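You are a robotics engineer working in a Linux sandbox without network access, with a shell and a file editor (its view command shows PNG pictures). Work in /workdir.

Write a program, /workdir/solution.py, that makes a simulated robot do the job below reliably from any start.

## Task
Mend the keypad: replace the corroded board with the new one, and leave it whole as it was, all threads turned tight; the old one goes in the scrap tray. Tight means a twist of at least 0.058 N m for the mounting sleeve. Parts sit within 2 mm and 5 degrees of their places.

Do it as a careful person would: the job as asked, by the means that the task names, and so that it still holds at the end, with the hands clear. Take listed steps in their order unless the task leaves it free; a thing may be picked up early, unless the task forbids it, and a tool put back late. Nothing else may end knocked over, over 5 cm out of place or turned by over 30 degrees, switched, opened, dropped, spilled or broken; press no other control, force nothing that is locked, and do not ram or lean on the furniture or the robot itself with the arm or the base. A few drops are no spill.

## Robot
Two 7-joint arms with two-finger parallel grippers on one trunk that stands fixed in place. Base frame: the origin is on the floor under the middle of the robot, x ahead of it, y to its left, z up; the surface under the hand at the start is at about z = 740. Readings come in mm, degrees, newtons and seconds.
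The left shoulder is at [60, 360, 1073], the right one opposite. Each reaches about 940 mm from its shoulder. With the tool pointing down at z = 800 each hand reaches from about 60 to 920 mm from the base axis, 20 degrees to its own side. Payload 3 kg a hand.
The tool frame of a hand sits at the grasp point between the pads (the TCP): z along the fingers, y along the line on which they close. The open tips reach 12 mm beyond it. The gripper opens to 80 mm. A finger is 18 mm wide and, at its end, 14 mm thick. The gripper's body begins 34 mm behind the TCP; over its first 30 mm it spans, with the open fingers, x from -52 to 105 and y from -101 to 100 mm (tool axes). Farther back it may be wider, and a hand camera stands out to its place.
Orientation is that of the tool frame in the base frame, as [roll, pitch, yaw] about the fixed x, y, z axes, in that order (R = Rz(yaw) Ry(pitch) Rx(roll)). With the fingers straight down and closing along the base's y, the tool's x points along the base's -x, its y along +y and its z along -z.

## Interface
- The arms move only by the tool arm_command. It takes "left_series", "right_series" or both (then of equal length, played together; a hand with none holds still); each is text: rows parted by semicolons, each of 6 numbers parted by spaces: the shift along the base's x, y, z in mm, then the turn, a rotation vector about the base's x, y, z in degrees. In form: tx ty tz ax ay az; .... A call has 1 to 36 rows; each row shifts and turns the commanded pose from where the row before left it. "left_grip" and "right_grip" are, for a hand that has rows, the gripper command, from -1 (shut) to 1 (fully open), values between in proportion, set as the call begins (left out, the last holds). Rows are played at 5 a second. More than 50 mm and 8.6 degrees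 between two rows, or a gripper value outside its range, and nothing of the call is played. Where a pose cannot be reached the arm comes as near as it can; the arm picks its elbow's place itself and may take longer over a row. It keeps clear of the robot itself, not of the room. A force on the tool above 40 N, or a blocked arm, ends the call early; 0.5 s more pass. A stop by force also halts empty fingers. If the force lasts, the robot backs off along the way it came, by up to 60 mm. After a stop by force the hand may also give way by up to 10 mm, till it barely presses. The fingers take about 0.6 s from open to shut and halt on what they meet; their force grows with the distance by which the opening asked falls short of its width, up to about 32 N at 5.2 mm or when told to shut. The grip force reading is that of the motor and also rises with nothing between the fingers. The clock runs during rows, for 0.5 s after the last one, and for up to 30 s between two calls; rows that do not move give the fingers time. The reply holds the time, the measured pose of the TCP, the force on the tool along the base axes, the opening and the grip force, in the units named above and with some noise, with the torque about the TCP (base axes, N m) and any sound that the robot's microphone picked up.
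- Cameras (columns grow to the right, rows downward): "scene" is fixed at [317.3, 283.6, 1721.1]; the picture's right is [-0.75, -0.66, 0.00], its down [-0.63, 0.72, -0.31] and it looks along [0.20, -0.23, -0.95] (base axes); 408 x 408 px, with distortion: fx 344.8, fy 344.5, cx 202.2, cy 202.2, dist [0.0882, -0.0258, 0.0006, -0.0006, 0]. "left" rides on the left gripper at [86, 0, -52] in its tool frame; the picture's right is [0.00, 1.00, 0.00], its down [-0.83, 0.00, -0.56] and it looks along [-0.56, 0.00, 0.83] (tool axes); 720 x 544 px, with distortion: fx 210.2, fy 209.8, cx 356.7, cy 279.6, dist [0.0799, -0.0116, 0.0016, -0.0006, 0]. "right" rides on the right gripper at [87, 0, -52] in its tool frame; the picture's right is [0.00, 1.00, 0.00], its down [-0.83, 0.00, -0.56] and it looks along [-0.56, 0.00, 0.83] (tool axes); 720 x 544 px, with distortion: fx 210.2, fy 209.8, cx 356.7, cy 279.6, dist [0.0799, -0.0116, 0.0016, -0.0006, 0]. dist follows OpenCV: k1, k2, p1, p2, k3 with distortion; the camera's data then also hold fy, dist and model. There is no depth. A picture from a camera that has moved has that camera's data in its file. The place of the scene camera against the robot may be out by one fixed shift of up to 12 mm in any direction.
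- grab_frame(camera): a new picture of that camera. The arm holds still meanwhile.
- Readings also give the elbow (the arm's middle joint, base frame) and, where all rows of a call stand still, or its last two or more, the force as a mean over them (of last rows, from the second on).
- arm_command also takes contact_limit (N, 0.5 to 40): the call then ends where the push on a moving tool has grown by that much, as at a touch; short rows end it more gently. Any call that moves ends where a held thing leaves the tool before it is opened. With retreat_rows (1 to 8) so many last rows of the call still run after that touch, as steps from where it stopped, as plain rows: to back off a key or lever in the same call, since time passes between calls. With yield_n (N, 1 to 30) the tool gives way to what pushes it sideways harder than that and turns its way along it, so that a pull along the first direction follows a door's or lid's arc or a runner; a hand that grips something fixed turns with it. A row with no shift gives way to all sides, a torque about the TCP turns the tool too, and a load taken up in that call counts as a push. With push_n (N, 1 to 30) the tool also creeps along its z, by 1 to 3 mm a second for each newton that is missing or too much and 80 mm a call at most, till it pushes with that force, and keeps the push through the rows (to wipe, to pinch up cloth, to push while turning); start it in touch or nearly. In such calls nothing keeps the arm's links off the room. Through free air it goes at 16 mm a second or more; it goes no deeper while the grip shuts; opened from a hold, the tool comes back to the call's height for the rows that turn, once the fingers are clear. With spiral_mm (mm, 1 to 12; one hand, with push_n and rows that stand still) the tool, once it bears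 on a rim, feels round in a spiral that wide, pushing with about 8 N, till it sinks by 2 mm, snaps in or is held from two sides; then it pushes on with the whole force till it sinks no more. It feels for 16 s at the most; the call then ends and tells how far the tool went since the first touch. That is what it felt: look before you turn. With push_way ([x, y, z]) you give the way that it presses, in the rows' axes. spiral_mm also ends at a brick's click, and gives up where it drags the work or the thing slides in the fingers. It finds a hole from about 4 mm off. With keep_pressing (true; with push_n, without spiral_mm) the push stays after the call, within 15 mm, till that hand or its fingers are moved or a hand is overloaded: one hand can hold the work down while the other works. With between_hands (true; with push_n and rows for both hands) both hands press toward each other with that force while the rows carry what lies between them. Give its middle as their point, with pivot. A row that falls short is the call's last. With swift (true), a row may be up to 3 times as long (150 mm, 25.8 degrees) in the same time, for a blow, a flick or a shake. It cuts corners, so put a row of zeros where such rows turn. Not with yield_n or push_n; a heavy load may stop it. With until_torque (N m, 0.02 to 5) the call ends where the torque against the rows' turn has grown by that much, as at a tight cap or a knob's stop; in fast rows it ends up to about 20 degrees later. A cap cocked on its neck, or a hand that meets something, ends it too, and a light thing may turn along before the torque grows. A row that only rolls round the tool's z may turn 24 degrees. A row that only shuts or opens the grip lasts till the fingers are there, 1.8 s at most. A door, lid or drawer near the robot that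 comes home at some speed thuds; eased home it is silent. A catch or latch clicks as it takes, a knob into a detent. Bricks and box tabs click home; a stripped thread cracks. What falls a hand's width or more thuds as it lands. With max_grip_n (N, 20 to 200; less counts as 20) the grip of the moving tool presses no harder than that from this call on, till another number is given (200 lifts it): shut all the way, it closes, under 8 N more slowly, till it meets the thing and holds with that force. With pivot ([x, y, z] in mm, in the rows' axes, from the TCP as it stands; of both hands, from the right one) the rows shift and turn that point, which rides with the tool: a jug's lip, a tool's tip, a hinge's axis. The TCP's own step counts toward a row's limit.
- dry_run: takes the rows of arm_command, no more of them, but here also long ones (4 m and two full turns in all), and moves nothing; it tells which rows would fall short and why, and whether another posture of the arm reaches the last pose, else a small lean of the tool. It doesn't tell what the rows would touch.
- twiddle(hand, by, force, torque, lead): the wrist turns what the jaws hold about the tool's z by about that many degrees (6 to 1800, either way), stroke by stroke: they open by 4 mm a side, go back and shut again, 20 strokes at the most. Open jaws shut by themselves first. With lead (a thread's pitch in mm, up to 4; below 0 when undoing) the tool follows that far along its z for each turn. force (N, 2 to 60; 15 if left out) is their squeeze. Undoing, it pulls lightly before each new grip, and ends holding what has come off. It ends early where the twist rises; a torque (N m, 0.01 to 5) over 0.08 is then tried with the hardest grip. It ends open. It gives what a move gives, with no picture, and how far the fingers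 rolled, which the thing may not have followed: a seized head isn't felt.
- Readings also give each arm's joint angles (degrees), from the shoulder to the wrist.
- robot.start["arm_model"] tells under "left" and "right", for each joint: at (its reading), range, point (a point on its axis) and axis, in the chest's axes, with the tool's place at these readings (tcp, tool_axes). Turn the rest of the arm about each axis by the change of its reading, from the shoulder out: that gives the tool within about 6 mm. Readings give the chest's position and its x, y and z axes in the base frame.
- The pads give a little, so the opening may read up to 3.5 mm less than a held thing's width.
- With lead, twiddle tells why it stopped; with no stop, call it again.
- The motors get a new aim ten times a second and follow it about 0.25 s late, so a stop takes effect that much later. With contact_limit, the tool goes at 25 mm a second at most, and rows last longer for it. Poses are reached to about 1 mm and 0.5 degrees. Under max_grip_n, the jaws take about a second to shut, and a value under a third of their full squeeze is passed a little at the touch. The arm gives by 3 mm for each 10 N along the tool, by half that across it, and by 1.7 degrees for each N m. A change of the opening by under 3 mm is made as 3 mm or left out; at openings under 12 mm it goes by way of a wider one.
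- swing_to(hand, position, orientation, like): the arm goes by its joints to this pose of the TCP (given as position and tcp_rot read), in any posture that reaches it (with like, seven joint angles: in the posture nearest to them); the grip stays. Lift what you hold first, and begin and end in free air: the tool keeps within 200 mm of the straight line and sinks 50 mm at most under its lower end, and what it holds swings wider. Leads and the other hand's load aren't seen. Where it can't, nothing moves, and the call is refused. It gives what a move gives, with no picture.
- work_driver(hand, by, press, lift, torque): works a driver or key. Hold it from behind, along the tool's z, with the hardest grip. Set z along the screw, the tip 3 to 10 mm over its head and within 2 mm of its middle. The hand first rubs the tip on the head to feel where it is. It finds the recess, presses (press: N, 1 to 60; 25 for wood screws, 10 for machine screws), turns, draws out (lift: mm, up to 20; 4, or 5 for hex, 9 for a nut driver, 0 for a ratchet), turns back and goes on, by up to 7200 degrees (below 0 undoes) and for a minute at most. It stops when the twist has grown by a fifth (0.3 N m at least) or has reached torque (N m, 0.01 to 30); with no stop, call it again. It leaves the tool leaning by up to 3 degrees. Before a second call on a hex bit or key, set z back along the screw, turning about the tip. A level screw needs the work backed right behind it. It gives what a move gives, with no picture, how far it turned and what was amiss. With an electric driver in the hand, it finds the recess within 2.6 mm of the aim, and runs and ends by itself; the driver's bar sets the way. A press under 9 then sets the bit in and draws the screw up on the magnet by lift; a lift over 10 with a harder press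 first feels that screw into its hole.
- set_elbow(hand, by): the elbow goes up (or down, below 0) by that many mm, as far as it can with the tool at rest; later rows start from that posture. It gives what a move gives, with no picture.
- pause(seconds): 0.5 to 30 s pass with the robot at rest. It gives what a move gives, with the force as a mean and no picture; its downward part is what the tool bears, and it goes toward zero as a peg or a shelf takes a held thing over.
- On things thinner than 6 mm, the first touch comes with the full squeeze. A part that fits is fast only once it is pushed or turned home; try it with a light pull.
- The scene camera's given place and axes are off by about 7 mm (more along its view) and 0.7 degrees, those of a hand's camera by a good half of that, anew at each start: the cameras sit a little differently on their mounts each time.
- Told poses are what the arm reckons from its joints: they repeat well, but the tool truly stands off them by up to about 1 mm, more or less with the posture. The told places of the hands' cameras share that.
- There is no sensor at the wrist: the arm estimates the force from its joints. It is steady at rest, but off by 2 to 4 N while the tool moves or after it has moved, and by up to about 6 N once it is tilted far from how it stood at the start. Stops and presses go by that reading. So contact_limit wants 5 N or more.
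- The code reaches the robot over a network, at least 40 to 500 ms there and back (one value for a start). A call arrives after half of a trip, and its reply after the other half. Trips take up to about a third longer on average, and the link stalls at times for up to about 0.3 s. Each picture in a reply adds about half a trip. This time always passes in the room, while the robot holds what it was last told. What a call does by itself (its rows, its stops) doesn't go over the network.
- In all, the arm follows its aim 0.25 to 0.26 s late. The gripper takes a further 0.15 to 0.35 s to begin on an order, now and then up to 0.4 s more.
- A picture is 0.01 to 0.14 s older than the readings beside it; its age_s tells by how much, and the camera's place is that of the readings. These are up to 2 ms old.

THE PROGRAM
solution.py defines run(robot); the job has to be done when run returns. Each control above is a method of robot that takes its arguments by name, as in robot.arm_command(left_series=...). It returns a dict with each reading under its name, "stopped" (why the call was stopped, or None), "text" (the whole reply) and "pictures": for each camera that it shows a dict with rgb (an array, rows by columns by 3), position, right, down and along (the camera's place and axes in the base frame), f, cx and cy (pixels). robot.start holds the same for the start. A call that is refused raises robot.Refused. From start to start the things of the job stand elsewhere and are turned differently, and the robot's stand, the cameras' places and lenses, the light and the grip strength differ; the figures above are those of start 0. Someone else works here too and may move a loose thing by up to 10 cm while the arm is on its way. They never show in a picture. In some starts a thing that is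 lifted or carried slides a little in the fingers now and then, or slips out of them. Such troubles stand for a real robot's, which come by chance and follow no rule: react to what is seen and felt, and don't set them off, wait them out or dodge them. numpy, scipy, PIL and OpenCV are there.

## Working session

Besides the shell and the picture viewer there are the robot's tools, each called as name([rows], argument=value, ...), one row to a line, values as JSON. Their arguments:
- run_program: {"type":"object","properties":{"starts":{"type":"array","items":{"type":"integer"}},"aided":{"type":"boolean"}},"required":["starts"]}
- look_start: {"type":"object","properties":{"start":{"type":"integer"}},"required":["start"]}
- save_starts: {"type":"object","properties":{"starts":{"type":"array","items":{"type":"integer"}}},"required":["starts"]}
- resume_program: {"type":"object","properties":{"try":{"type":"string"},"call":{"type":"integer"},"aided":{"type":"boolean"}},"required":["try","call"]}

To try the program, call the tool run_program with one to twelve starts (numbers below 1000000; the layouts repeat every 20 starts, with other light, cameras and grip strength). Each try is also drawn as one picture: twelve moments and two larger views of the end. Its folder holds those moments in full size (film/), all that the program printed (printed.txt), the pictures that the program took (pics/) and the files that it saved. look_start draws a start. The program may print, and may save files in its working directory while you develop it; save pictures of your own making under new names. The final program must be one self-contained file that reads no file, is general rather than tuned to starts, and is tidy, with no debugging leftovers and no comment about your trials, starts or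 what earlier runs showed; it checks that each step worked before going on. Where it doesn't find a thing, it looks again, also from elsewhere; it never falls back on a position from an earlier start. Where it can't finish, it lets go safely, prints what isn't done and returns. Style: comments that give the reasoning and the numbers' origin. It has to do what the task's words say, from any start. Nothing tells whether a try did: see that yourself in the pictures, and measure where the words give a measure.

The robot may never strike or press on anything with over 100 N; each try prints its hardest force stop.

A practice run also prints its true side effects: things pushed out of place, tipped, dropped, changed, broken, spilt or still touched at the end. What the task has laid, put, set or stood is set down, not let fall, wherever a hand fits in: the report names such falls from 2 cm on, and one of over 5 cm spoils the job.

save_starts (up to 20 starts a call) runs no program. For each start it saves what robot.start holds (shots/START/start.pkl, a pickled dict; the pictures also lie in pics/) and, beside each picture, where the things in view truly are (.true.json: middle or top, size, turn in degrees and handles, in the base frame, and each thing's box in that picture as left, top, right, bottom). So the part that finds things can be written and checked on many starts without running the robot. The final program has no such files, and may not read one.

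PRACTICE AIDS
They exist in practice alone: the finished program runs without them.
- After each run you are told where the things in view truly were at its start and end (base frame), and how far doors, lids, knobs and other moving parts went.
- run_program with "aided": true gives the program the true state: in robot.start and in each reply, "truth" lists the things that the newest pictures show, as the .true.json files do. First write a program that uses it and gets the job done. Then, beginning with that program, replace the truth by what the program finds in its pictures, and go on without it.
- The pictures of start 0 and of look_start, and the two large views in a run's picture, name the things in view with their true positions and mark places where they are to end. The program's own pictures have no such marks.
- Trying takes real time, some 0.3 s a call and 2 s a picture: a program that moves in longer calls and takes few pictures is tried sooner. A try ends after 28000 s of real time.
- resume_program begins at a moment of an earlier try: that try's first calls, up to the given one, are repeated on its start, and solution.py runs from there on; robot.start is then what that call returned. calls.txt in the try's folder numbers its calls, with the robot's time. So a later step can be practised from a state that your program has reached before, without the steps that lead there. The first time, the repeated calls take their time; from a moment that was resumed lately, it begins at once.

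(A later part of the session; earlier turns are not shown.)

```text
.1 -87.7 810.1] y59.7 e [0.2 0.3 0.1] [-0.1  -0.17 -0.3 ] w 80.0 g 0.0 F [-0.9  0.4  0.6] M [-0.12  0.15 -0.03] 
x-.3r1                 t 50.3 r [487.1 -87.7 810.1] y59.7 e [0.5 0.3 0.1] [-0.1  -0.17 -0.3 ] w 80.0 g 0.0 F [-0.8  0.3  0.5] M [-0.12  0.16 -0.02] 
x-.3r1                 t 51.3 r [487.1 -87.7 810.1] y59.7 e [0.8 0.3 0.1] [-0.1  -0.17 -0.3 ] w 80.0 g 0.2 F [-0.7  0.1  0.5] M [-0.11  0.16 -0.03] 
x-.3r1                 t 52.3 r [486.5 -87.9 810.1] y59.7 e [0.5 0.1 0.1] [-0.1  -0.17 -0.3 ] w 80.0 g 0.1 F [ 0.6  0.1 -0.2] M [-0.1   0.28 -0.01] 
yaw.3r1                t 53.4 r [486.6 -87.9 810.2] y60.2 e [0.6 0.1 0.2] [-0.1  -0.17 -0.1 ] w 80.0 g 0.1 F [ 1.  -0.1 -0.7] M [-0.08  0.33  0.01] 
yaw.3r1                t 54.4 r [486.6 -87.9 810.2] y60.7 e [0.6 0.1 0.2] [-0.1  -0.17  0.1 ] w 80.0 g 0.0 F [ 0.9 -0.4 -0.7] M [-0.01  0.3   0.04] 
yaw.3r1                t 55.4 r [486.6 -87.9 810.1] y60.7 e [0.6 0.1 0.1] [-0.1  -0.17 -0.2 ] w 80.0 g 0.0 F [ 0.8 -0.3 -0.6] M [-0.02  0.29  0.04] 
z-2r1                  t 56.5 r [486.8 -87.9 808.3] y60.7 e [0.8 0.1 0.3] [-0.1  -0.17 -0.2 ] w 80.0 g 0.1 F [ 0.2  0.5 -0.3] M [-0.14  0.22 -0.09] 
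z-2r1                  t 57.5 r [486.6 -87.8 806.3] y60.7 e [0.6 0.2 0.3] [-0.1  -0.17 -0.2 ] w 80.0 g 0.0 F [ 0.4  0.6 -0.9] M [-0.2   0.15 -0.07] 
z-2r1                  t 58.6 r [486.7 -87.9 804.3] y60.7 e [0.7 0.1 0.3] [-0.1  -0.17 -0.2 ] w 80.0 g 0.1 F [-0.1  0.4 -0.3] M [-0.2   0.06 -0.18] 
z-2r1                  t 59.6 r [486.6 -87.7 802.1] y60.7 e [0.6 0.3 0.1] [-0.1  -0.17 -0.2 ] w 80.0 g 0.1 F [0.5 0.7 0.3] M [-0.16  0.14 -0.23] 
z+2r4                  t 61.4 r [486.6 -88.  804. ] y60.7 e [ 0.6 -0.  -0. ] [-0.1  -0.17 -0.2 ] w 80.0 g 0.0 F [ 0.6  1.3 -0.8] M [-0.2   0.09 -0.21] 
z+2r4                  t 63.1 r [486.7 -88.  806.1] y60.7 e [ 0.7 -0.   0.1] [-0.1  -0.17 -0.2 ] w 80.0 g 0.1 F [ 1.   0.  -0.4] M [-0.05  0.19 -0.23] 
z+2r4                  t 64.7 r [486.5 -87.8 808.3] y60.7 e [0.5 0.2 0.3] [-0.1  -0.17 -0.2 ] w 80.0 g 0.0 F [ 0.4  0.7 -0.7] M [-0.15  0.18 -0.22] 
z+2r4                  t 66.3 r [486.4 -87.7 810.3] y60.7 e [0.4 0.3 0.3] [-0.1  -0.17 -0.2 ] w 80.0 g 0.1 F [-0.4  0.4 -1.1] M [-0.15  0.05 -0.1 ] 
pause                  t 67.7 r [486.4 -87.7 810.3] y60.7 e [0.4 0.3 0.3] [-0.1  -0.17 -0.2 ] w 80.0 g 0.1 F [-0.3  0.3 -0.9] M [-0.15  0.06 -0.1 ] 
pause                  t 69.1 r [486.4 -87.7 810.3] y60.7 e [0.4 0.3 0.3] [-0.1  -0.17 -0.2 ] w 80.0 g 0.0 F [-0.2  0.3 -1. ] M [-0.14  0.07 -0.1 ]

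start 4: the program ran to its end; ended at 30 s after 26 calls; force stops 0; side effects: none; picture: runs/007_start4/film.png
truly, at the start (base frame, mm): new board middle [473.0, -166.0, 746.0], turned -140.0 degrees; panel back plate middle [645.0, 0.0, 776.0], turned -90.0 degrees; mounting sleeve middle [645.0, 112.0, 784.0], turned -90.0 degrees; mounting sleeve middle [645.0, -132.0, 784.0], turned -90.0 degrees; scrap tray top [635.0, 290.0, 743.0], turned -90.0 degrees; spares rest middle [615.0, -265.0, 746.0], turned -90.0 degrees; scrap tray middle [635.0, 290.0, 754.0], turned -90.0 degrees; returned keypad panel middle [645.0, 0.0, 766.0], turned -90.0 degrees
truly, at the end (base frame, mm): new board middle [473.0, -166.0, 746.0], turned -140.0 degrees; panel back plate middle [645.0, 0.0, 776.0], turned -90.0 degrees; mounting sleeve middle [645.0, 112.0, 784.0], turned -90.0 degrees; mounting sleeve middle [645.0, -132.0, 784.0], turned -90.0 degrees; scrap tray top [635.0, 290.0, 743.0], turned -90.0 degrees; spares rest middle [615.0, -265.0, 746.0], turned -90.0 degrees; scrap tray middle [635.0, 290.0, 754.0], turned -90.0 degrees; returned keypad panel middle [645.0, 0.0, 766.0], turned -90.0 degrees; keypad leaflet middle [888.0, 86.0, 873.0], turned -72.0 degrees
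r5                     t 1.6 r [ 585.3 -300.6  960.2] y-0.0 e [ 0.3 -0.6  0.2] [ 0. -0. -0.] w 79.9 g 0.0 F [ 0.1  0.1 -0.6] M [ 0.11 -0.03  0.02] 
r7                     t 3.8 l [545.2  60.3 939.7] y-0.1 e [ 0.2  0.3 -0.3] [-0.  -0.  -0.1] w 79.9 g 0.1 F [0.  1.5 1.4] M [-0.17 -0.11  0.06] 
r5                     t 5.4 l [639.1  60.8 850. ] y-0.1 e [-0.9  0.8 -0. ] [ 0.   0.  -0.1] w 79.9 g 0.1 F [0.9 0.9 1.3] M [ 0.03 -0.21 -0.06] 
r8                     t 7.7 l [639.1  40.1 850.1] y-54.9 e [-0.9  0.1  0.1] [ 0.2  -0.11  0.1 ] w 79.9 g 0.0 F [0.  2.8 1.3] M [-0.16 -0.07  0.06] 
r15                    t 11.3 l [639.8 110.  850.2] y54.9 e [-0.2 -0.   0.2] [-0.14 -0.02 -0.1 ] w 79.9 g 0.0 F [0.8 1.8 2.1] M [-0.14 -0.14 -0.03] 
r8                     t 13.6 l [525.2 150.3 850.2] y-0.0 e [0.2 0.3 0.2] [-0.3 -0.1 -0. ] w 29.5 g 0.1 F [0.6 0.  1.5] M [ 0.07 -0.15 -0.02] 
r7                     t 15.6 l [584.6 320.  950.6] y0.1 e [-0.4 -0.   0.6] [-0.3 -0.1  0.1] w 29.5 g 0.1 F [-0.7  1.  -0.2] M [-0.09 -0.27 -0.1 ] 
r8                     t 18.0 r [639.7 -60.1 850.5] y-0.0 e [-0.3 -0.1  0.5] [ 0. -0. -0.] w 79.9 g 0.0 F [ 0.3 -0.5  0.8] M [-0.01 -0.13  0.01] 
r8                     t 20.3 r [ 640.1 -109.5  851. ] y-55.0 e [0.1 0.5 1. ] [-0.06  0.08 -0.  ] w 79.9 g 0.0 F [ 0.2  0.  -0.8] M [-0.05 -0.13 -0.07] 
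r15                    t 23.9 r [640.6 -40.3 850.4] y55.1 e [ 0.6 -0.3  0.4] [-0.06 -0.08  0.1 ] w 79.9 g 0.1 F [ 0.8 -2.1 -1. ] M [ 0.29 -0.15  0.05] 
r8                     t 26.2 r [ 525.1 -100.1  851. ] y-0.2 e [ 0.1 -0.1  1. ] [-0.2 -0.1 -0.2] w 30.2 g 0.1 F [ 1.2  0.9 -1.1] M [-0.17 -0.02 -0.07] 
r4                     t 27.6 r [ 483.1 -166.3  830.1] y-0.1 e [ 0.1 -0.3  0.1] [ 0.1 -0.2 -0.1] w 79.9 g 0.1 F [ 0.7  1.  -0.7] M [-0.05 -0.16 -0.01] 
r9                     t 30.1 r [ 474.3 -165.7  810.1] y60.2 e [1.3 0.3 0.1] [-0.1  -0.17  0.2 ] w 79.9 g 0.1 F [0.8 0.6 0.1] M [ 0.04  0.01 -0.03]

start 5: the program ran to its end; ended at 31 s after 26 calls; force stops 0; side effects: none; picture: runs/007_start5/film.png
truly, at the start (base frame, mm): new board middle [641.0, -261.0, 754.0], turned -149.0 degrees; panel back plate middle [645.0, 0.0, 776.0], turned -90.0 degrees; mounting sleeve middle [645.0, 112.0, 784.0], turned -90.0 degrees; mounting sleeve middle [645.0, -132.0, 784.0], turned -90.0 degrees; scrap tray top [635.0, 290.0, 743.0], turned -90.0 degrees; spares rest middle [655.0, -307.0, 746.0], turned -59.0 degrees; scrap tray middle [635.0, 290.0, 754.0], turned -90.0 degrees; returned keypad panel middle [645.0, 0.0, 766.0], turned -90.0 degrees; keypad leaflet middle [858.0, 129.0, 873.0], turned -76.0 degrees
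truly, at the end (base frame, mm): new board middle [641.0, -261.0, 754.0], turned -149.0 degrees; panel back plate middle [645.0, 0.0, 776.0], turned -90.0 degrees; mounting sleeve middle [645.0, 112.0, 784.0], turned -90.0 degrees; mounting sleeve middle [645.0, -132.0, 784.0], turned -90.0 degrees; scrap tray top [635.0, 290.0, 743.0], turned -90.0 degrees; spares rest middle [655.0, -307.0, 746.0], turned -59.0 degrees; scrap tray middle [635.0, 290.0, 754.0], turned -90.0 degrees; returned keypad panel middle [645.0, 0.0, 766.0], turned -90.0 degrees; keypad leaflet middle [858.0, 129.0, 873.0], turned -76.0 degrees
r5                     t 1.6 r [ 585.1 -300.6  960. ] y-0.0 e [ 0.1 -0.6 -0. ] [ 0. -0. -0.] w 80.0 g 0.0 F [-0.3  1.6  2. ] M [-0.08 -0.01 -0.09] 
r6                     t 3.5 l [544.5  59.5 939.6] y-0.0 e [-0.5 -0.5 -0.4] [ 0.1  0.1 -0. ] w 80.0 g 0.1 F [-1.1  0.9 -2.6] M [-0.07 -0.18 -0.17] 
r5                     t 5.2 l [639.9  59.6 849.7] y-0.0 e [-0.1 -0.4 -0.3] [ 0.1  0.2 -0. ] w 80.0 g 0.1 F [-2.2 -0.9 -3.2] M [-0.02 -0.23 -0.19] 
r8                     t 7.5 l [639.9  39.3 849.9] y-55.1 e [-0.1 -0.7 -0.1] [-0.14  0.02 -0.1 ] w 80.0 g 0.0 F [-0.5  0.  -1.1] M [-0.16 -0.08 -0.07] 
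r15                    t 11.2 l [640.6 109.1 850. ] y55.1 e [ 0.6 -0.9  0. ] [0.06 0.08 0.1 ] w 80.0 g 0.1 F [-0.4 -1.3 -3.4] M [ 0.11 -0.09 -0.13] 
r8                     t 13.6 l [525.3 149.1 850.4] y0.0 e [ 0.3 -0.9  0.4] [-0.  -0.1  0. ] w 30.2 g 0.0 F [-1.3 -1.5 -1.2] M [ 0.13 -0.29 -0.07] 
r7                     t 15.7 l [585.1 319.  950.4] y0.0 e [ 0.1 -1.   0.4] [-0.  -0.1  0. ] w 30.2 g 0.1 F [ 0.1 -0.4 -3.6] M [-0.14 -0.1  -0.2 ] 
r8                     t 18.0 r [640.2 -59.8 849.7] y0.1 e [ 0.2  0.2 -0.3] [-0.1  0.1  0.1] w 80.0 g 0.1 F [-0.2 -0.5  1.6] M [ 0.28 -0.08 -0.15] 
r8                     t 20.3 r [ 640.2 -109.9  850.3] y-55.1 e [0.2 0.1 0.3] [ 0.03 -0.22 -0.1 ] w 80.0 g 0.2 F [-0.6 -0.2  1.8] M [ 0.16 -0.03 -0.03] 
r15                    t 24.0 r [640.8 -39.5 850.1] y54.8 e [0.8 0.5 0.1] [-0.22  0.03 -0.2 ] w 80.0 g 0.1 F [-0.2 -0.3 -0.2] M [ 0.08 -0.06 -0.12] 
r8                     t 26.3 r [ 525.2 -100.   850. ] y0.1 e [ 0.2  0.  -0. ] [ 0.1 -0.2  0.1] w 29.6 g 0.1 F [ 0.1  0.4 -0.4] M [0.03 0.06 0.01] 
r7                     t 28.6 r [ 651.5 -260.5  830. ] y-0.2 e [0.5 0.5 0. ] [-0.  -0.1 -0.2] w 80.0 g 0.1 F [-0.7  0.7  2.9] M [ 0.14 -0.12  0.  ] 
r9                     t 31.1 r [ 641.5 -260.7  810.5] y60.2 e [0.5 0.3 0.5] [0.27 0.07 0.2 ] w 80.0 g 0.1 F [-1.1  0.4  1.2] M [-0.04 -0.14 -0.15]

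start 6: the program ran to its end; ended at 31 s after 26 calls; force stops 0; side effects: none; picture: runs/007_start6/film.png
truly, at the start (base frame, mm): new board middle [648.0, -292.0, 755.0], turned -60.0 degrees; panel back plate middle [595.0, 0.0, 776.0], turned -90.0 degrees; mounting sleeve middle [595.0, 112.0, 784.0], turned -90.0 degrees; mounting sleeve middle [595.0, -132.0, 784.0], turned -90.0 degrees; scrap tray top [585.0, 290.0, 743.0], turned -90.0 degrees; scrap tray middle [585.0, 290.0, 754.0], turned -90.0 degrees; spares rest middle [694.0, -294.0, 746.0], turned -68.0 degrees; returned keypad panel middle [595.0, 0.0, 766.0], turned -90.0 degrees; keypad leaflet middle [817.0, 32.0, 873.0], turned -76.0 degrees
truly, at the end (base frame, mm): new board middle [648.0, -292.0, 755.0], turned -60.0 degrees; panel back plate middle [595.0, 0.0, 776.0], turned -90.0 degrees; mounting sleeve middle [595.0, 112.0, 784.0], turned -90.0 degrees; mounting sleeve middle [595.0, -132.0, 784.0], turned -90.0 degrees; scrap tray top [585.0, 290.0, 743.0], turned -90.0 degrees; spares rest middle [694.0, -294.0, 746.0], turned -68.0 degrees; scrap tray middle [585.0, 290.0, 754.0], turned -90.0 degrees; returned keypad panel middle [595.0, 0.0, 766.0], turned -90.0 degrees; keypad leaflet middle [817.0, 32.0, 873.0], turned -76.0 degrees
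r5                     t 1.6 r [ 534.7 -300.1  960.2] y0.0 e [-0.3 -0.1  0.2] [0. 0. 0.] w 80.2 g 0.0 F [ 0.5 -0.8  1.7] M [0.13 0.14 0.08] 
r7                     t 3.7 l [494.9  59.7 939.5] y0.0 e [-0.1 -0.3 -0.5] [ 0.1  0.  -0. ] w 80.2 g 0.0 F [ 0.9  2.2 -3.2] M [-0.13  0.16  0.  ] 
r5                     t 5.3 l [590.8  60.3 849.7] y0.0 e [ 0.8  0.3 -0.3] [-0.   0.1 -0. ] w 80.2 g 0.1 F [-1.1  0.3 -0.9] M [ 0.09 -0.12  0.06] 
r8                     t 7.6 l [590.4  39.3 850.1] y-55.1 e [ 0.4 -0.7  0.1] [-0.2   0.11 -0.1 ] w 80.2 g 0.1 F [-0.7  1.9 -2.4] M [-0.21 -0.13 -0.07] 
r15                    t 11.2 l [590.8 109.  850. ] y55.1 e [ 0.8 -1.  -0. ] [-0.16  0.11  0.1 ] w 80.2 g 0.0 F [ 0.9  0.5 -2. ] M [ 0.07  0.09 -0.17] 
r8                     t 13.4 l [475.1 149.4 849.4] y0.0 e [ 0.1 -0.6 -0.6] [-0.   0.1  0. ] w 30.0 g 0.1 F [ 2.   1.5 -2.5] M [ 0.01  0.18 -0.07] 
r7                     t 15.6 l [535.9 319.4 949.9] y0.1 e [ 0.9 -0.6 -0.1] [-0.   0.1  0.1] w 30.0 g 0.1 F [ 0.2  0.8 -1.9] M [ 0.   -0.06 -0.07] 
r8                     t 18.0 r [589.7 -59.9 850.1] y0.0 e [-0.3  0.1  0.1] [0. 0. 0.] w 80.2 g 0.0 F [ 0.8  0.1 -1.9] M [0.1  0.   0.08] 
r8                     t 20.2 r [ 590.4 -110.   850.3] y-54.9 e [ 0.4 -0.   0.3] [0.08 0.06 0.1 ] w 80.2 g 0.2 F [-0.6  0.9  0.7] M [-0.16  0.11  0.05] 
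r15                    t 23.9 r [590.2 -39.7 850.1] y55.0 e [0.2 0.3 0.1] [-0.06 -0.08  0.  ] w 80.2 g 0.0 F [ 1.9 -1.1  0.1] M [0.23 0.25 0.17] 
r8                     t 26.1 r [ 475.9 -100.4  850.6] y0.1 e [ 0.9 -0.4  0.6] [ 0.  -0.2  0.1] w 30.0 g 0.2 F [ 0.9 -1.6 -0.1] M [0.39 0.22 0.  ] 
r8                     t 28.4 r [ 657.8 -292.1  830. ] y0.0 e [-0.2 -0.1 -0. ] [0.  0.2 0. ] w 79.8 g 0.0 F [ 0.7 -0.7  0.1] M [ 0.15  0.29 -0.02] 
r9                     t 30.8 r [ 648.3 -292.1  809.7] y60.2 e [ 0.3 -0.1 -0.3] [-0.09  0.05  0.2 ] w 79.8 g 0.1 F [-0.1  1.   2.1] M [-0.07  0.18  0.1 ]

start 9: the program ran to its end; ended at 35 s after 26 calls; force stops 0; side effects: none; picture: runs/007_start9/film.png
truly, at the start (base frame, mm): new board middle [495.0, -77.0, 749.0], turned -65.0 degrees; panel back plate middle [595.0, 150.0, 776.0], turned -90.0 degrees; mounting sleeve middle [595.0, 262.0, 784.0], turned -90.0 degrees; mounting sleeve middle [595.0, 18.0, 784.0], turned -90.0 degrees; scrap tray top [585.0, 440.0, 743.0], turned -90.0 degrees; spares rest middle [576.0, -100.0, 746.0], turned -120.0 degrees; scrap tray middle [585.0, 440.0, 754.0], turned -90.0 degrees; returned keypad panel middle [595.0, 150.0, 766.0], turned -90.0 degrees; keypad leaflet middle [795.0, 153.0, 873.0], turned -92.0 degrees
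truly, at the end (base frame, mm): new board middle [495.0, -77.0, 749.0], turned -65.0 degrees; panel back plate middle [595.0, 150.0, 776.0], turned -90.0 degrees; mounting sleeve middle [595.0, 262.0, 784.0], turned -90.0 degrees; mounting sleeve middle [595.0, 18.0, 784.0], turned -90.0 degrees; scrap tray top [585.0, 440.0, 743.0], turned -90.0 degrees; spares rest middle [576.0, -100.0, 746.0], turned -120.0 degrees; scrap tray middle [585.0, 440.0, 754.0], turned -90.0 degrees; returned keypad panel middle [595.0, 150.0, 766.0], turned -90.0 degrees; keypad leaflet middle [795.0, 153.0, 873.0], turned -92.0 degrees
r4                     t 1.5 r [ 535.  -149.6  960.1] y-0.0 e [-0.   0.4  0.1] [-0. -0. -0.] w 79.9 g 0.0 F [ 0.3 -0.3  0.6] M [0.06 0.14 0.15] 
r7                     t 3.9 l [494.7 208.8 939.6] y-0.0 e [-0.3 -1.2 -0.4] [0. 0. 0.] w 79.9 g 0.0 F [-0.2  0.7  1.3] M [-0.15  0.04 -0.09] 
r5                     t 6.0 l [590.4 209.8 849.6] y-0.0 e [ 0.4 -0.2 -0.4] [0. 0. 0.] w 79.9 g 0.1 F [0.3 1.3 0.4] M [-0.29  0.02 -0.19] 
r8                     t 8.6 l [590.3 189.1 850.1] y-55.1 e [ 0.3 -0.9  0.1] [ 0.28 -0.05 -0.1 ] w 79.9 g 0.1 F [ 0.   2.7 -0.5] M [-0.25  0.06 -0.08] 
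r15                    t 12.7 l [589.9 259.2 850.5] y55.0 e [-0.1 -0.8  0.5] [-0.08  0.06  0.  ] w 79.9 g 0.1 F [0.9 0.4 0.1] M [ 0.13  0.15 -0.14] 
r8                     t 15.3 l [475.  299.  849.8] y-0.2 e [-0.  -1.  -0.2] [ 0.2 -0.  -0.2] w 30.3 g 0.1 F [1.5 0.1 0.5] M [ 0.07  0.2  -0.06] 
r7                     t 17.8 l [535.  469.  949.7] y-0.2 e [-0.  -1.  -0.3] [ 0.1  0.1 -0.2] w 30.3 g 0.2 F [0.1 0.5 0.5] M [-0.01 -0.04 -0.08] 
r8                     t 20.6 r [590.4  90.7 849.7] y-0.0 e [ 0.4  0.7 -0.3] [-0.   0.1  0. ] w 79.9 g 0.0 F [-0.6 -0.7 -0.3] M [ 0.08 -0.27 -0.04] 
r8                     t 23.3 r [590.6  41.  850.4] y-55.1 e [0.6 1.  0.4] [ 0.05  0.28 -0.1 ] w 79.9 g 0.0 F [-1.1  0.3 -1.6] M [ 0.06 -0.11  0.1 ] 
r15                    t 27.3 r [590.2 110.  850.1] y55.0 e [ 0.2 -0.   0.1] [0.28 0.05 0.  ] w 79.9 g 0.0 F [-2.1 -1.   0. ] M [ 0.11 -0.34  0.12] 
r8                     t 29.9 r [475.1  50.1 849.7] y-0.1 e [ 0.1  0.1 -0.3] [ 0.3  0.1 -0.1] w 30.0 g 0.0 F [ 0.   1.1 -0.7] M [0.11 0.07 0.  ] 
r5                     t 32.0 r [505.2 -77.2 829.9] y0.1 e [ 0.2 -0.2 -0.1] [ 0.1 -0.1  0.1] w 79.9 g 0.1 F [-0.1  0.5  0.5] M [-0.06 -0.26  0.13] 
r9                     t 34.9 r [496.6 -76.7 810.1] y59.9 e [1.6 0.3 0.1] [-0.05 -0.09 -0.1 ] w 79.9 g 0.0 F [-0.4  1.7 -2.2] M [-0.1  -0.19  0.08]

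start 10: the program ran to its end; ended at 32 s after 26 calls; force stops 0; side effects: none; picture: runs/007_start10/film.png
truly, at the start (base frame, mm): new board middle [447.0, -270.0, 755.0], turned 123.0 degrees; panel back plate middle [495.0, 0.0, 776.0], turned -90.0 degrees; mounting sleeve middle [495.0, 112.0, 784.0], turned -90.0 degrees; mounting sleeve middle [495.0, -132.0, 784.0], turned -90.0 degrees; scrap tray top [485.0, 290.0, 743.0], turned -90.0 degrees; spares rest middle [406.0, -291.0, 746.0], turned -63.0 degrees; scrap tray middle [485.0, 290.0, 754.0], turned -90.0 degrees; keypad leaflet middle [711.0, -96.0, 873.0], turned -104.0 degrees; returned keypad panel middle [495.0, 0.0, 766.0], turned -90.0 degrees
truly, at the end (base frame, mm): new board middle [447.0, -270.0, 755.0], turned 123.0 degrees; panel back plate middle [495.0, 0.0, 776.0], turned -90.0 degrees; mounting sleeve middle [495.0, 112.0, 784.0], turned -90.0 degrees; mounting sleeve middle [495.0, -132.0, 784.0], turned -90.0 degrees; scrap tray top [485.0, 290.0, 743.0], turned -90.0 degrees; spares rest middle [406.0, -291.0, 746.0], turned -63.0 degrees; scrap tray middle [485.0, 290.0, 754.0], turned -90.0 degrees; returned keypad panel middle [495.0, 0.0, 766.0], turned -90.0 degrees; keypad leaflet middle [711.0, -96.0, 873.0], turned -104.0 degrees
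r5                     t 1.6 r [ 434.9 -299.5  960.3] y0.1 e [-0.1  0.5  0.3] [0.  0.  0.1] w 79.9 g 0.0 F [-0.2  2.4 -0.8] M [-0.25  0.02 -0.09] 
r8                     t 3.9 l [394.8  59.2 939.4] y-0.0 e [-0.2 -0.8 -0.6] [0. 0. 0.] w 79.9 g 0.2 F [1.6 3.3 2.9] M [-0.35  0.19  0.02] 
r5                     t 5.7 l [489.8  59.7 849.3] y-0.0 e [-0.2 -0.3 -0.7] [ 0.   0.1 -0. ] w 79.9 g 0.2 F [-1.7  3.   2.6] M [-0.47 -0.25  0.02] 
r8                     t 8.1 l [490.2  39.3 849.8] y-55.2 e [ 0.2 -0.7 -0.2] [ 0.2  -0.11 -0.2 ] w 79.9 g 0.0 F [-1.1  2.4  3.2] M [-0.45 -0.04 -0.04] 
r15                    t 11.8 l [490.  109.5 850.2] y55.0 e [-0.  -0.5  0.2] [-0.08  0.06  0.  ] w 79.9 g 0.1 F [0.5 0.5 2.4] M [-0.13 -0.1  -0.02] 
r8                     t 14.1 l [375.7 149.3 849.9] y-0.3 e [ 0.7 -0.7 -0.1] [ 0.2  0.1 -0.3] w 29.7 g 0.0 F [-1.   1.2  3.5] M [-0.12 -0.06  0.12] 
r7                     t 16.3 l [435.1 319.2 949.9] y0.2 e [ 0.1 -0.8 -0.1] [-0.1 -0.   0.2] w 29.7 g 0.0 F [-0.7  1.1  2. ] M [-0.21 -0.1   0.05] 
r8                     t 18.6 r [490.  -60.4 850.2] y-0.0 e [ 0.  -0.4  0.2] [ 0.  0. -0.] w 79.9 g 0.0 F [-0.6  2.1  0.3] M [-0.15  0.06 -0.07] 
r8                     t 21.0 r [ 490.7 -109.7  850.2] y-55.2 e [0.7 0.3 0.2] [ 0.17 -0.25 -0.2 ] w 79.9 g 0.1 F [-1.   2.2  0.1] M [-0.25  0.05 -0.05] 
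r15                    t 24.7 r [490.6 -40.3 850.4] y55.0 e [ 0.6 -0.3  0.4] [ 0.02 -0.14  0.  ] w 79.9 g 0.0 F [ 0.5  1.2 -0.7] M [-0.07  0.18  0.02] 
r8                     t 27.1 r [ 375.8 -100.5  849.8] y-0.0 e [ 0.8 -0.5 -0.2] [-0.2 -0.1 -0. ] w 30.0 g 0.0 F [0.2 1.6 0.7] M [-0.11  0.13 -0.07] 
r6                     t 29.0 r [ 457.4 -270.4  830.3] y-0.2 e [ 0.4 -0.4  0.3] [-0.  -0.1 -0.2] w 79.9 g 0.1 F [ 0.2  2.  -0.7] M [-0.28  0.24 -0.06] 
r9                     t 31.6 r [ 447.5 -269.8  810.2] y60.1 e [0.5 0.2 0.2] [-0.   0.   0.1] w 79.9 g 0.0 F [-0.3  2.2  0.3] M [-0.21  0.08 -0.05]

start 15: the program ran to its end; ended at 37 s after 26 calls; force stops 0; side effects: none; picture: runs/007_start15/film.png
truly, at the start (base frame, mm): new board middle [518.0, -146.0, 754.0], turned 23.0 degrees; panel back plate middle [545.0, 150.0, 776.0], turned -90.0 degrees; mounting sleeve middle [545.0, 262.0, 784.0], turned -90.0 degrees; mounting sleeve middle [545.0, 18.0, 784.0], turned -90.0 degrees; scrap tray top [535.0, 440.0, 743.0], turned -90.0 degrees; scrap tray middle [535.0, 440.0, 754.0], turned -90.0 degrees; spares rest middle [575.0, -145.0, 746.0], turned -79.0 degrees; keypad leaflet middle [753.0, 261.0, 873.0], turned -82.0 degrees; returned keypad panel middle [545.0, 150.0, 766.0], turned -90.0 degrees
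truly, at the end (base frame, mm): new board middle [518.0, -146.0, 754.0], turned 23.0 degrees; panel back plate middle [545.0, 150.0, 776.0], turned -90.0 degrees; mounting sleeve middle [545.0, 262.0, 784.0], turned -90.0 degrees; mounting sleeve middle [545.0, 18.0, 784.0], turned -90.0 degrees; scrap tray top [535.0, 440.0, 743.0], turned -90.0 degrees; spares rest middle [575.0, -145.0, 746.0], turned -79.0 degrees; scrap tray middle [535.0, 440.0, 754.0], turned -90.0 degrees; returned keypad panel middle [545.0, 150.0, 766.0], turned -90.0 degrees; keypad leaflet middle [753.0, 261.0, 873.0], turned -82.0 degrees
r6                     t 1.9 r [ 485.  -150.1  960.5] y-0.0 e [ 0.  -0.1  0.5] [-0.  -0.1 -0. ] w 79.9 g 0.0 F [1.1 2.2 0.4] M [-0.25  0.21 -0.04] 
r6                     t 4.2 l [444.2 210.1 939.8] y-0.0 e [-0.8  0.1 -0.2] [-0.  -0.1  0. ] w 79.9 g 0.1 F [-1.3  0.5  1.3] M [-0.17 -0.11 -0.05] 
r5                     t 6.3 l [540.3 210.2 849.7] y-0.0 e [ 0.3  0.2 -0.3] [ 0. -0. -0.] w 79.9 g 0.0 F [-1.8  0.   0.2] M [-0.21 -0.17 -0.01] 
r8                     t 9.1 l [540.4 189.9 849.8] y-54.9 e [ 0.4 -0.1 -0.2] [ 0.06 -0.08  0.1 ] w 79.9 g 0.0 F [-0.4  0.  -0.2] M [-0.12 -0.1  -0.01] 
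r15                    t 13.2 l [540.8 259.4 850. ] y55.3 e [ 0.8 -0.6 -0. ] [0.  0.  0.3] w 79.9 g 0.1 F [-0.6 -2.2 -0.1] M [ 0.23 -0.16  0.02] 
r8                     t 16.0 l [425.1 299.9 850.2] y-0.2 e [ 0.1 -0.1  0.2] [-0.1 -0.1 -0.2] w 30.3 g 0.0 F [-0.4 -1.  -0.3] M [-0.04 -0.07  0.1 ] 
r7                     t 18.5 l [485.4 470.  950.6] y-0.1 e [ 0.4 -0.   0.6] [-0.1 -0.1 -0.1] w 30.3 g 0.1 F [-0.9 -2.  -0.3] M [-0.1  -0.23  0.  ] 
r8                     t 21.4 r [540.1  90.5 850.1] y-0.0 e [0.1 0.5 0.1] [0. 0. 0.] w 79.9 g 0.0 F [ 0.  -1.9  0.6] M [0.15 0.09 0.  ] 
r8                     t 24.1 r [540.1  40.8 850.2] y-54.9 e [0.1 0.8 0.2] [0.11 0.2  0.1 ] w 79.9 g 0.1 F [1.5 2.5 0.6] M [-0.34  0.26  0.14] 
r15                    t 28.2 r [540.5 110.5 850.4] y55.1 e [0.5 0.5 0.4] [-0.22  0.03  0.1 ] w 79.9 g 0.2 F [ 0.  -0.1  2. ] M [-0.16 -0.18  0.06] 
r8                     t 31.0 r [425.3  50.2 850.3] y-0.1 e [0.3 0.2 0.3] [ 0.1 -0.1 -0.1] w 30.3 g 0.0 F [1.9 0.2 0.5] M [0.1  0.3  0.09] 
r7                     t 33.5 r [ 528.3 -146.2  830.2] y0.1 e [ 0.3 -0.2  0.2] [ 0.1 -0.1  0.1] w 79.9 g 0.0 F [-0.1  1.9  0.8] M [-0.17  0.06  0.11] 
r9                     t 36.5 r [ 519.  -145.9  810.7] y59.8 e [1.  0.1 0.7] [-0.1  -0.17 -0.2 ] w 79.9 g 0.0 F [ 1.6 -0.5  0.8] M [0.02 0.19 0.2 ]

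start 16: the program ran to its end; ended at 33 s after 26 calls; force stops 0; side effects: none; picture: runs/007_start16/film.png
truly, at the start (base frame, mm): new board middle [346.0, -298.0, 749.0], turned 131.0 degrees; panel back plate middle [495.0, 0.0, 776.0], turned -90.0 degrees; mounting sleeve middle [495.0, 112.0, 784.0], turned -90.0 degrees; mounting sleeve middle [495.0, -132.0, 784.0], turned -90.0 degrees; scrap tray top [485.0, 290.0, 743.0], turned -90.0 degrees; scrap tray middle [485.0, 290.0, 754.0], turned -90.0 degrees; keypad leaflet middle [696.0, -81.0, 873.0], turned -91.0 degrees; returned keypad panel middle [495.0, 0.0, 766.0], turned -90.0 degrees; spares rest middle [340.0, -199.0, 746.0], turned -66.0 degrees
truly, at the end (base frame, mm): new board middle [346.0, -298.0, 749.0], turned 131.0 degrees; panel back plate middle [495.0, 0.0, 776.0], turned -90.0 degrees; mounting sleeve middle [495.0, 112.0, 784.0], turned -90.0 degrees; mounting sleeve middle [495.0, -132.0, 784.0], turned -90.0 degrees; scrap tray top [485.0, 290.0, 743.0], turned -90.0 degrees; spares rest middle [340.0, -199.0, 746.0], turned -66.0 degrees; scrap tray middle [485.0, 290.0, 754.0], turned -90.0 degrees; returned keypad panel middle [495.0, 0.0, 766.0], turned -90.0 degrees; keypad leaflet middle [696.0, -81.0, 873.0], turned -91.0 degrees
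r7                     t 2.0 r [ 434.9 -301.   959.7] y0.1 e [-0.1 -1.  -0.3] [0.1 0.  0.1] w 80.0 g 0.1 F [ 1.3  0.5 -0.1] M [0.15 0.22 0.18] 
r7                     t 4.2 l [394.8  60.1 940.3] y0.1 e [-0.2  0.1  0.3] [0.1 0.  0.1] w 80.0 g 0.0 F [ 0.8 -0.6 -1.8] M [0.21 0.02 0.04] 
r5                     t 6.0 l [489.8  60.1 849.5] y-0.0 e [-0.2  0.1 -0.5] [0.1 0.1 0. ] w 80.0 g 0.1 F [-1.1  0.6 -1.7] M [ 0.33 -0.25 -0.08] 
r8                     t 8.5 l [490.   38.9 850.1] y-55.0 e [-0.  -1.1  0.1] [ 0.2  -0.11  0.  ] w 80.0 g 0.0 F [-2.1  0.9 -1.4] M [ 0.06 -0.53 -0.07] 
r15                    t 12.3 l [490.2 108.9 849.8] y54.8 e [ 0.2 -1.1 -0.2] [-0.25  0.17 -0.2 ] w 80.0 g 0.0 F [-1.5 -1.3 -2.4] M [ 0.4  -0.25 -0.09] 
r8                     t 14.7 l [375.9 149.4 849.7] y-0.2 e [ 0.9 -0.6 -0.3] [-0.  -0.1 -0.2] w 29.4 g 0.0 F [ 0.5  1.  -2.1] M [ 0.32 -0.04  0.18] 
r7                     t 17.0 l [435.2 319.5 950.1] y-0.1 e [ 0.2 -0.5  0.1] [-0.  -0.1 -0.1] w 29.4 g 0.1 F [-1.9 -1.4 -2.4] M [ 0.4  -0.36 -0.15] 
r8                     t 19.5 r [489.5 -60.3 849.7] y0.1 e [-0.5 -0.3 -0.3] [0.  0.  0.1] w 80.0 g 0.1 F [ 0.   0.5 -0.7] M [ 0.08 -0.12  0.22] 
r8                     t 21.9 r [ 490.3 -110.2  849.8] y-55.2 e [ 0.3 -0.2 -0.2] [ 0.  -0.  -0.2] w 80.0 g 0.0 F [ 0.4  1.2 -1.2] M [-0.02 -0.03  0.09] 
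r15                    t 25.7 r [489.8 -40.5 850. ] y54.9 e [-0.2 -0.5  0. ] [-0.06 -0.08 -0.1 ] w 80.0 g 0.1 F [ 0.3 -1.4  0.2] M [ 0.34 -0.02  0.26] 
r8                     t 28.2 r [ 375.  -100.4  849.8] y0.0 e [-0.  -0.4 -0.2] [-0.  -0.1  0. ] w 30.4 g 0.1 F [1.1 0.1 0.5] M [ 0.09 -0.06 -0.06] 
r6                     t 30.2 r [ 355.6 -298.7  829.2] y0.1 e [-0.4 -0.7 -0.8] [ 0.2 -0.1  0.1] w 80.0 g 0.0 F [-0.2  1.3  0.1] M [-0.08 -0.22  0.02] 
r9                     t 33.0 r [ 347.6 -297.9  809.4] y59.9 e [ 1.6  0.1 -0.6] [ 0.2   0.35 -0.1 ] w 80.0 g 0.3 F [ 1.1  0.9 -0.6] M [ 0.16 -0.07  0.15]

start 19: the program ran to its end; ended at 31 s after 26 calls; force stops 0; side effects: none; picture: runs/007_start19/film.png
truly, at the start (base frame, mm): new board middle [487.0, -293.0, 749.0], turned 68.0 degrees; panel back plate middle [645.0, 0.0, 776.0], turned -90.0 degrees; mounting sleeve middle [645.0, 112.0, 784.0], turned -90.0 degrees; mounting sleeve middle [645.0, -132.0, 784.0], turned -90.0 degrees; scrap tray top [635.0, 290.0, 743.0], turned -90.0 degrees; spares rest middle [546.0, -234.0, 746.0], turned -115.0 degrees; scrap tray middle [635.0, 290.0, 754.0], turned -90.0 degrees; returned keypad panel middle [645.0, 0.0, 766.0], turned -90.0 degrees
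truly, at the end (base frame, mm): new board middle [487.0, -293.0, 749.0], turned 68.0 degrees; panel back plate middle [645.0, 0.0, 776.0], turned -90.0 degrees; mounting sleeve middle [645.0, 112.0, 784.0], turned -90.0 degrees; mounting sleeve middle [645.0, -132.0, 784.0], turned -90.0 degrees; scrap tray top [635.0, 290.0, 743.0], turned -90.0 degrees; spares rest middle [546.0, -234.0, 746.0], turned -115.0 degrees; scrap tray middle [635.0, 290.0, 754.0], turned -90.0 degrees; returned keypad panel middle [645.0, 0.0, 766.0], turned -90.0 degrees
r4                     t 1.4 r [ 584.7 -299.9  960.6] y0.1 e [-0.3  0.1  0.6] [-0.   0.   0.1] w 79.9 g 0.1 F [-0.4 -0.7  0.4] M [ 0.09  0.06 -0.04] 
r7                     t 3.5 l [545.4  59.4 939.3] y0.1 e [ 0.4 -0.6 -0.7] [-0.   0.   0.1] w 79.9 g 0.1 F [-0.8  2.  -0.7] M [-0.25 -0.15  0.  ] 
r5                     t 5.2 l [640.4  59.9 849.6] y0.1 e [ 0.4 -0.1 -0.4] [-0.   0.   0.1] w 79.9 g 0.0 F [ 0.1  0.7 -0.9] M [-0.06 -0.07  0.06] 
r8                     t 7.4 l [640.6  38.8 849.7] y-55.2 e [ 0.6 -1.2 -0.3] [-0.08 -0.06 -0.2 ] w 79.9 g 0.1 F [ 0.5  2.6 -0.6] M [-0.19  0.13 -0.11] 
r15                    t 11.1 l [640.3 108.9 849.9] y55.0 e [ 0.3 -1.1 -0.1] [-0.16  0.11  0.  ] w 79.9 g 0.1 F [-0.4 -0.3  1.8] M [ 0.17 -0.21  0.09] 
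r8                     t 13.4 l [526.4 149.5 850.1] y-0.1 e [ 1.4 -0.5  0.1] [-0.2 -0.3 -0.1] w 30.6 g 0.0 F [-0.6  0.9  0.6] M [ 0.09 -0.3   0.06] 
r7                     t 15.4 l [585.8 319.1 950.2] y-0.0 e [ 0.8 -0.9  0.2] [-0.2 -0.2 -0. ] w 30.6 g 0.1 F [-0.2 -0.5  1.2] M [ 0.01 -0.14 -0.13] 
r8                     t 17.9 r [640.1 -59.9 850.5] y0.0 e [0.1 0.1 0.5] [-0.1  0.1  0. ] w 79.9 g 0.0 F [ 1.5 -0.3 -0.3] M [0.01 0.28 0.05] 
r8                     t 20.2 r [ 640.3 -109.5  850.8] y-54.9 e [0.3 0.5 0.8] [-0.02 -0.14  0.1 ] w 79.9 g 0.1 F [ 0.9 -1.  -0.1] M [0.1 0.1 0. ] 
r15                    t 23.9 r [640.  -39.9 850.2] y55.2 e [0.  0.1 0.2] [-0.28 -0.05  0.2 ] w 79.9 g 0.1 F [0.6 1.  0.8] M [-0.18  0.08  0.04] 
r8                     t 26.1 r [ 525.6 -100.2  850.7] y-0.1 e [ 0.6 -0.2  0.7] [ 0.2 -0.1 -0.1] w 30.3 g 0.0 F [0.4 0.1 0.1] M [0.   0.12 0.19] 
r6                     t 28.0 r [ 496.7 -293.6  830.4] y0.1 e [-0.3 -0.6  0.4] [ 0.2 -0.1  0.1] w 79.9 g 0.0 F [0.2 1.5 0.2] M [-0.09  0.06 -0.13] 
r9                     t 30.5 r [ 487.7 -293.   810.6] y60.2 e [ 0.7 -0.   0.6] [0.05 0.09 0.2 ] w 79.9 g 0.0 F [1.  1.1 1.9] M [0.   0.25 0.09]
```

```bash
cd /workdir; ls -d runs/*; ls runs/007*; cut -c1-200 runs/007*/printed.txt | tail -28
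```

```text
runs/002_start0
runs/003_start0
runs/004_start0
runs/005_start0
runs/006_start0
runs/007_start0
runs/007_start1
runs/007_start10
runs/007_start15
runs/007_start16
runs/007_start19
runs/007_start2
runs/007_start3
runs/007_start4
runs/007_start5
runs/007_start6
runs/007_start9
runs/007_start0:
calls.txt
film
film.png
log.pkl
pics
printed.txt
solution.py

runs/007_start1:
calls.txt
film
film.png
log.pkl
pics
printed.txt
solution.py

runs/007_start10:
calls.txt
film
film.png
log.pkl
pics
printed.txt
solution.py

runs/007_start15:
calls.txt
film
film.png
log.pkl
pics
printed.txt
solution.py

runs/007_start16:
calls.txt
film
film.png
log.pkl
pics
printed.txt
solution.py

runs/007_start19:
calls.txt
film
film.png
log.pkl
pics
printed.txt
solution.py

runs/007_start2:
calls.txt
film
film.png
log.pkl
pics
printed.txt
solution.py

runs/007_start3:
calls.txt
film
film.png
log.pkl
pics
printed.txt
solution.py

runs/007_start4:
calls.txt
film
film.png
log.pkl
pics
printed.txt
solution.py

runs/007_start5:
calls.txt
film
film.png
log.pkl
pics
printed.txt
solution.py

runs/007_start6:
calls.txt
film
film.png
log.pkl
pics
printed.txt
solution.py

runs/007_start9:
calls.txt
film
film.png
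log.pkl
pics
printed.txt
solution.py
r7                     t 28.6 r [ 651.5 -260.5  830. ] y-0.2 e [0.5 0.5 0. ] [-0.  -0.1 -0.2] w 80.0 g 0.1 F [-0.7  0.7  2.9] M [ 0.14 -0.12  0.  ] 
r9                     t 31.1 r [ 641.5 -260.7  810.5] y60.2 e [0.5 0.3 0.5] [0.27 0.07 0.2 ] w 80.0 g 0.1 F [-1.1  0.4  1.2] M [-0.04 -0.14 -0.15] 
r5                     t 1.6 r [ 534.7 -300.1  960.2] y0.0 e [-0.3 -0.1  0.2] [0. 0. 0.] w 80.2 g 0.0 F [ 0.5 -0.8  1.7] M [0.13 0.14 0.08] 
r7                     t 3.7 l [494.9  59.7 939.5] y0.0 e [-0.1 -0.3 -0.5] [ 0.1  0.  -0. ] w 80.2 g 0.0 F [ 0.9  2.2 -3.2] M [-0.13  0.16  0.  ] 
r5                     t 5.3 l [590.8  60.3 849.7] y0.0 e [ 0.8  0.3 -0.3] [-0.   0.1 -0. ] w 80.2 g 0.1 F [-1.1  0.3 -0.9] M [ 0.09 -0.12  0.06] 
r8                     t 7.6 l [590.4  39.3 850.1] y-55.1 e [ 0.4 -0.7  0.1] [-0.2   0.11 -0.1 ] w 80.2 g 0.1 F [-0.7  1.9 -2.4] M [-0.21 -0.13 -0.07] 
r15                    t 11.2 l [590.8 109.  850. ] y55.1 e [ 0.8 -1.  -0. ] [-0.16  0.11  0.1 ] w 80.2 g 0.0 F [ 0.9  0.5 -2. ] M [ 0.07  0.09 -0.17] 
r8                     t 13.4 l [475.1 149.4 849.4] y0.0 e [ 0.1 -0.6 -0.6] [-0.   0.1  0. ] w 30.0 g 0.1 F [ 2.   1.5 -2.5] M [ 0.01  0.18 -0.07] 
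r7                     t 15.6 l [535.9 319.4 949.9] y0.1 e [ 0.9 -0.6 -0.1] [-0.   0.1  0.1] w 30.0 g 0.1 F [ 0.2  0.8 -1.9] M [ 0.   -0.06 -0.07] 
r8                     t 18.0 r [589.7 -59.9 850.1] y0.0 e [-0.3  0.1  0.1] [0. 0. 0.] w 80.2 g 0.0 F [ 0.8  0.1 -1.9] M [0.1  0.   0.08] 
r8                     t 20.2 r [ 590.4 -110.   850.3] y-54.9 e [ 0.4 -0.   0.3] [0.08 0.06 0.1 ] w 80.2 g 0.2 F [-0.6  0.9  0.7] M [-0.16  0.11  0.05] 
r15                    t 23.9 r [590.2 -39.7 850.1] y55.0 e [0.2 0.3 0.1] [-0.06 -0.08  0.  ] w 80.2 g 0.0 F [ 1.9 -1.1  0.1] M [0.23 0.25 0.17] 
r8                     t 26.1 r [ 475.9 -100.4  850.6] y0.1 e [ 0.9 -0.4  0.6] [ 0.  -0.2  0.1] w 30.0 g 0.2 F [ 0.9 -1.6 -0.1] M [0.39 0.22 0.  ] 
r8                     t 28.4 r [ 657.8 -292.1  830. ] y0.0 e [-0.2 -0.1 -0. ] [0.  0.2 0. ] w 79.8 g 0.0 F [ 0.7 -0.7  0.1] M [ 0.15  0.29 -0.02] 
r9                     t 30.8 r [ 648.3 -292.1  809.7] y60.2 e [ 0.3 -0.1 -0.3] [-0.09  0.05  0.2 ] w 79.8 g 0.1 F [-0.1  1.   2.1] M [-0.07  0.18  0.1 ] 
r4                     t 1.5 r [ 535.  -149.6  960.1] y-0.0 e [-0.   0.4  0.1] [-0. -0. -0.] w 79.9 g 0.0 F [ 0.3 -0.3  0.6] M [0.06 0.14 0.15] 
r7                     t 3.9 l [494.7 208.8 939.6] y-0.0 e [-0.3 -1.2 -0.4] [0. 0. 0.] w 79.9 g 0.0 F [-0.2  0.7  1.3] M [-0.15  0.04 -0.09] 
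r5                     t 6.0 l [590.4 209.8 849.6] y-0.0 e [ 0.4 -0.2 -0.4] [0. 0. 0.] w 79.9 g 0.1 F [0.3 1.3 0.4] M [-0.29  0.02 -0.19] 
r8                     t 8.6 l [590.3 189.1 850.1] y-55.1 e [ 0.3 -0.9  0.1] [ 0.28 -0.05 -0.1 ] w 79.9 g 0.1 F [ 0.   2.7 -0.5] M [-0.25  0.06 -0.08] 
r15                    t 12.7 l [589.9 259.2 850.5] y55.0 e [-0.1 -0.8  0.5] [-0.08  0.06  0.  ] w 79.9 g 0.1 F [0.9 0.4 0.1] M [ 0.13  0.15 -0.14] 
r8                     t 15.3 l [475.  299.  849.8] y-0.2 e [-0.  -1.  -0.2] [ 0.2 -0.  -0.2] w 30.3 g 0.1 F [1.5 0.1 0.5] M [ 0.07  0.2  -0.06] 
r7                     t 17.8 l [535.  469.  949.7] y-0.2 e [-0.  -1.  -0.3] [ 0.1  0.1 -0.2] w 30.3 g 0.2 F [0.1 0.5 0.5] M [-0.01 -0.04 -0.08] 
r8                     t 20.6 r [590.4  90.7 849.7] y-0.0 e [ 0.4  0.7 -0.3] [-0.   0.1  0. ] w 79.9 g 0.0 F [-0.6 -0.7 -0.3] M [ 0.08 -0.27 -0.04] 
r8                     t 23.3 r [590.6  41.  850.4] y-55.1 e [0.6 1.  0.4] [ 0.05  0.28 -0.1 ] w 79.9 g 0.0 F [-1.1  0.3 -1.6] M [ 0.06 -0.11  0.1 ] 
r15                    t 27.3 r [590.2 110.  850.1] y55.0 e [ 0.2 -0.   0.1] [0.28 0.05 0.  ] w 79.9 g 0.0 F [-2.1 -1.   0. ] M [ 0.11 -0.34  0.12] 
r8                     t 29.9 r [475.1  50.1 849.7] y-0.1 e [ 0.1  0.1 -0.3] [ 0.3  0.1 -0.1] w 30.0 g 0.0 F [ 0.   1.1 -0.7] M [0.11 0.07 0.  ] 
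r5                     t 32.0 r [505.2 -77.2 829.9] y0.1 e [ 0.2 -0.2 -0.1] [ 0.1 -0.1  0.1] w 79.9 g 0.1 F [-0.1  0.5  0.5] M [-0.06 -0.26  0.13] 
r9                     t 34.9 r [496.6 -76.7 810.1] y59.9 e [1.6 0.3 0.1] [-0.05 -0.09 -0.1 ] w 79.9 g 0.0 F [-0.4  1.7 -2.2] M [-0.1  -0.19  0.08] 
```

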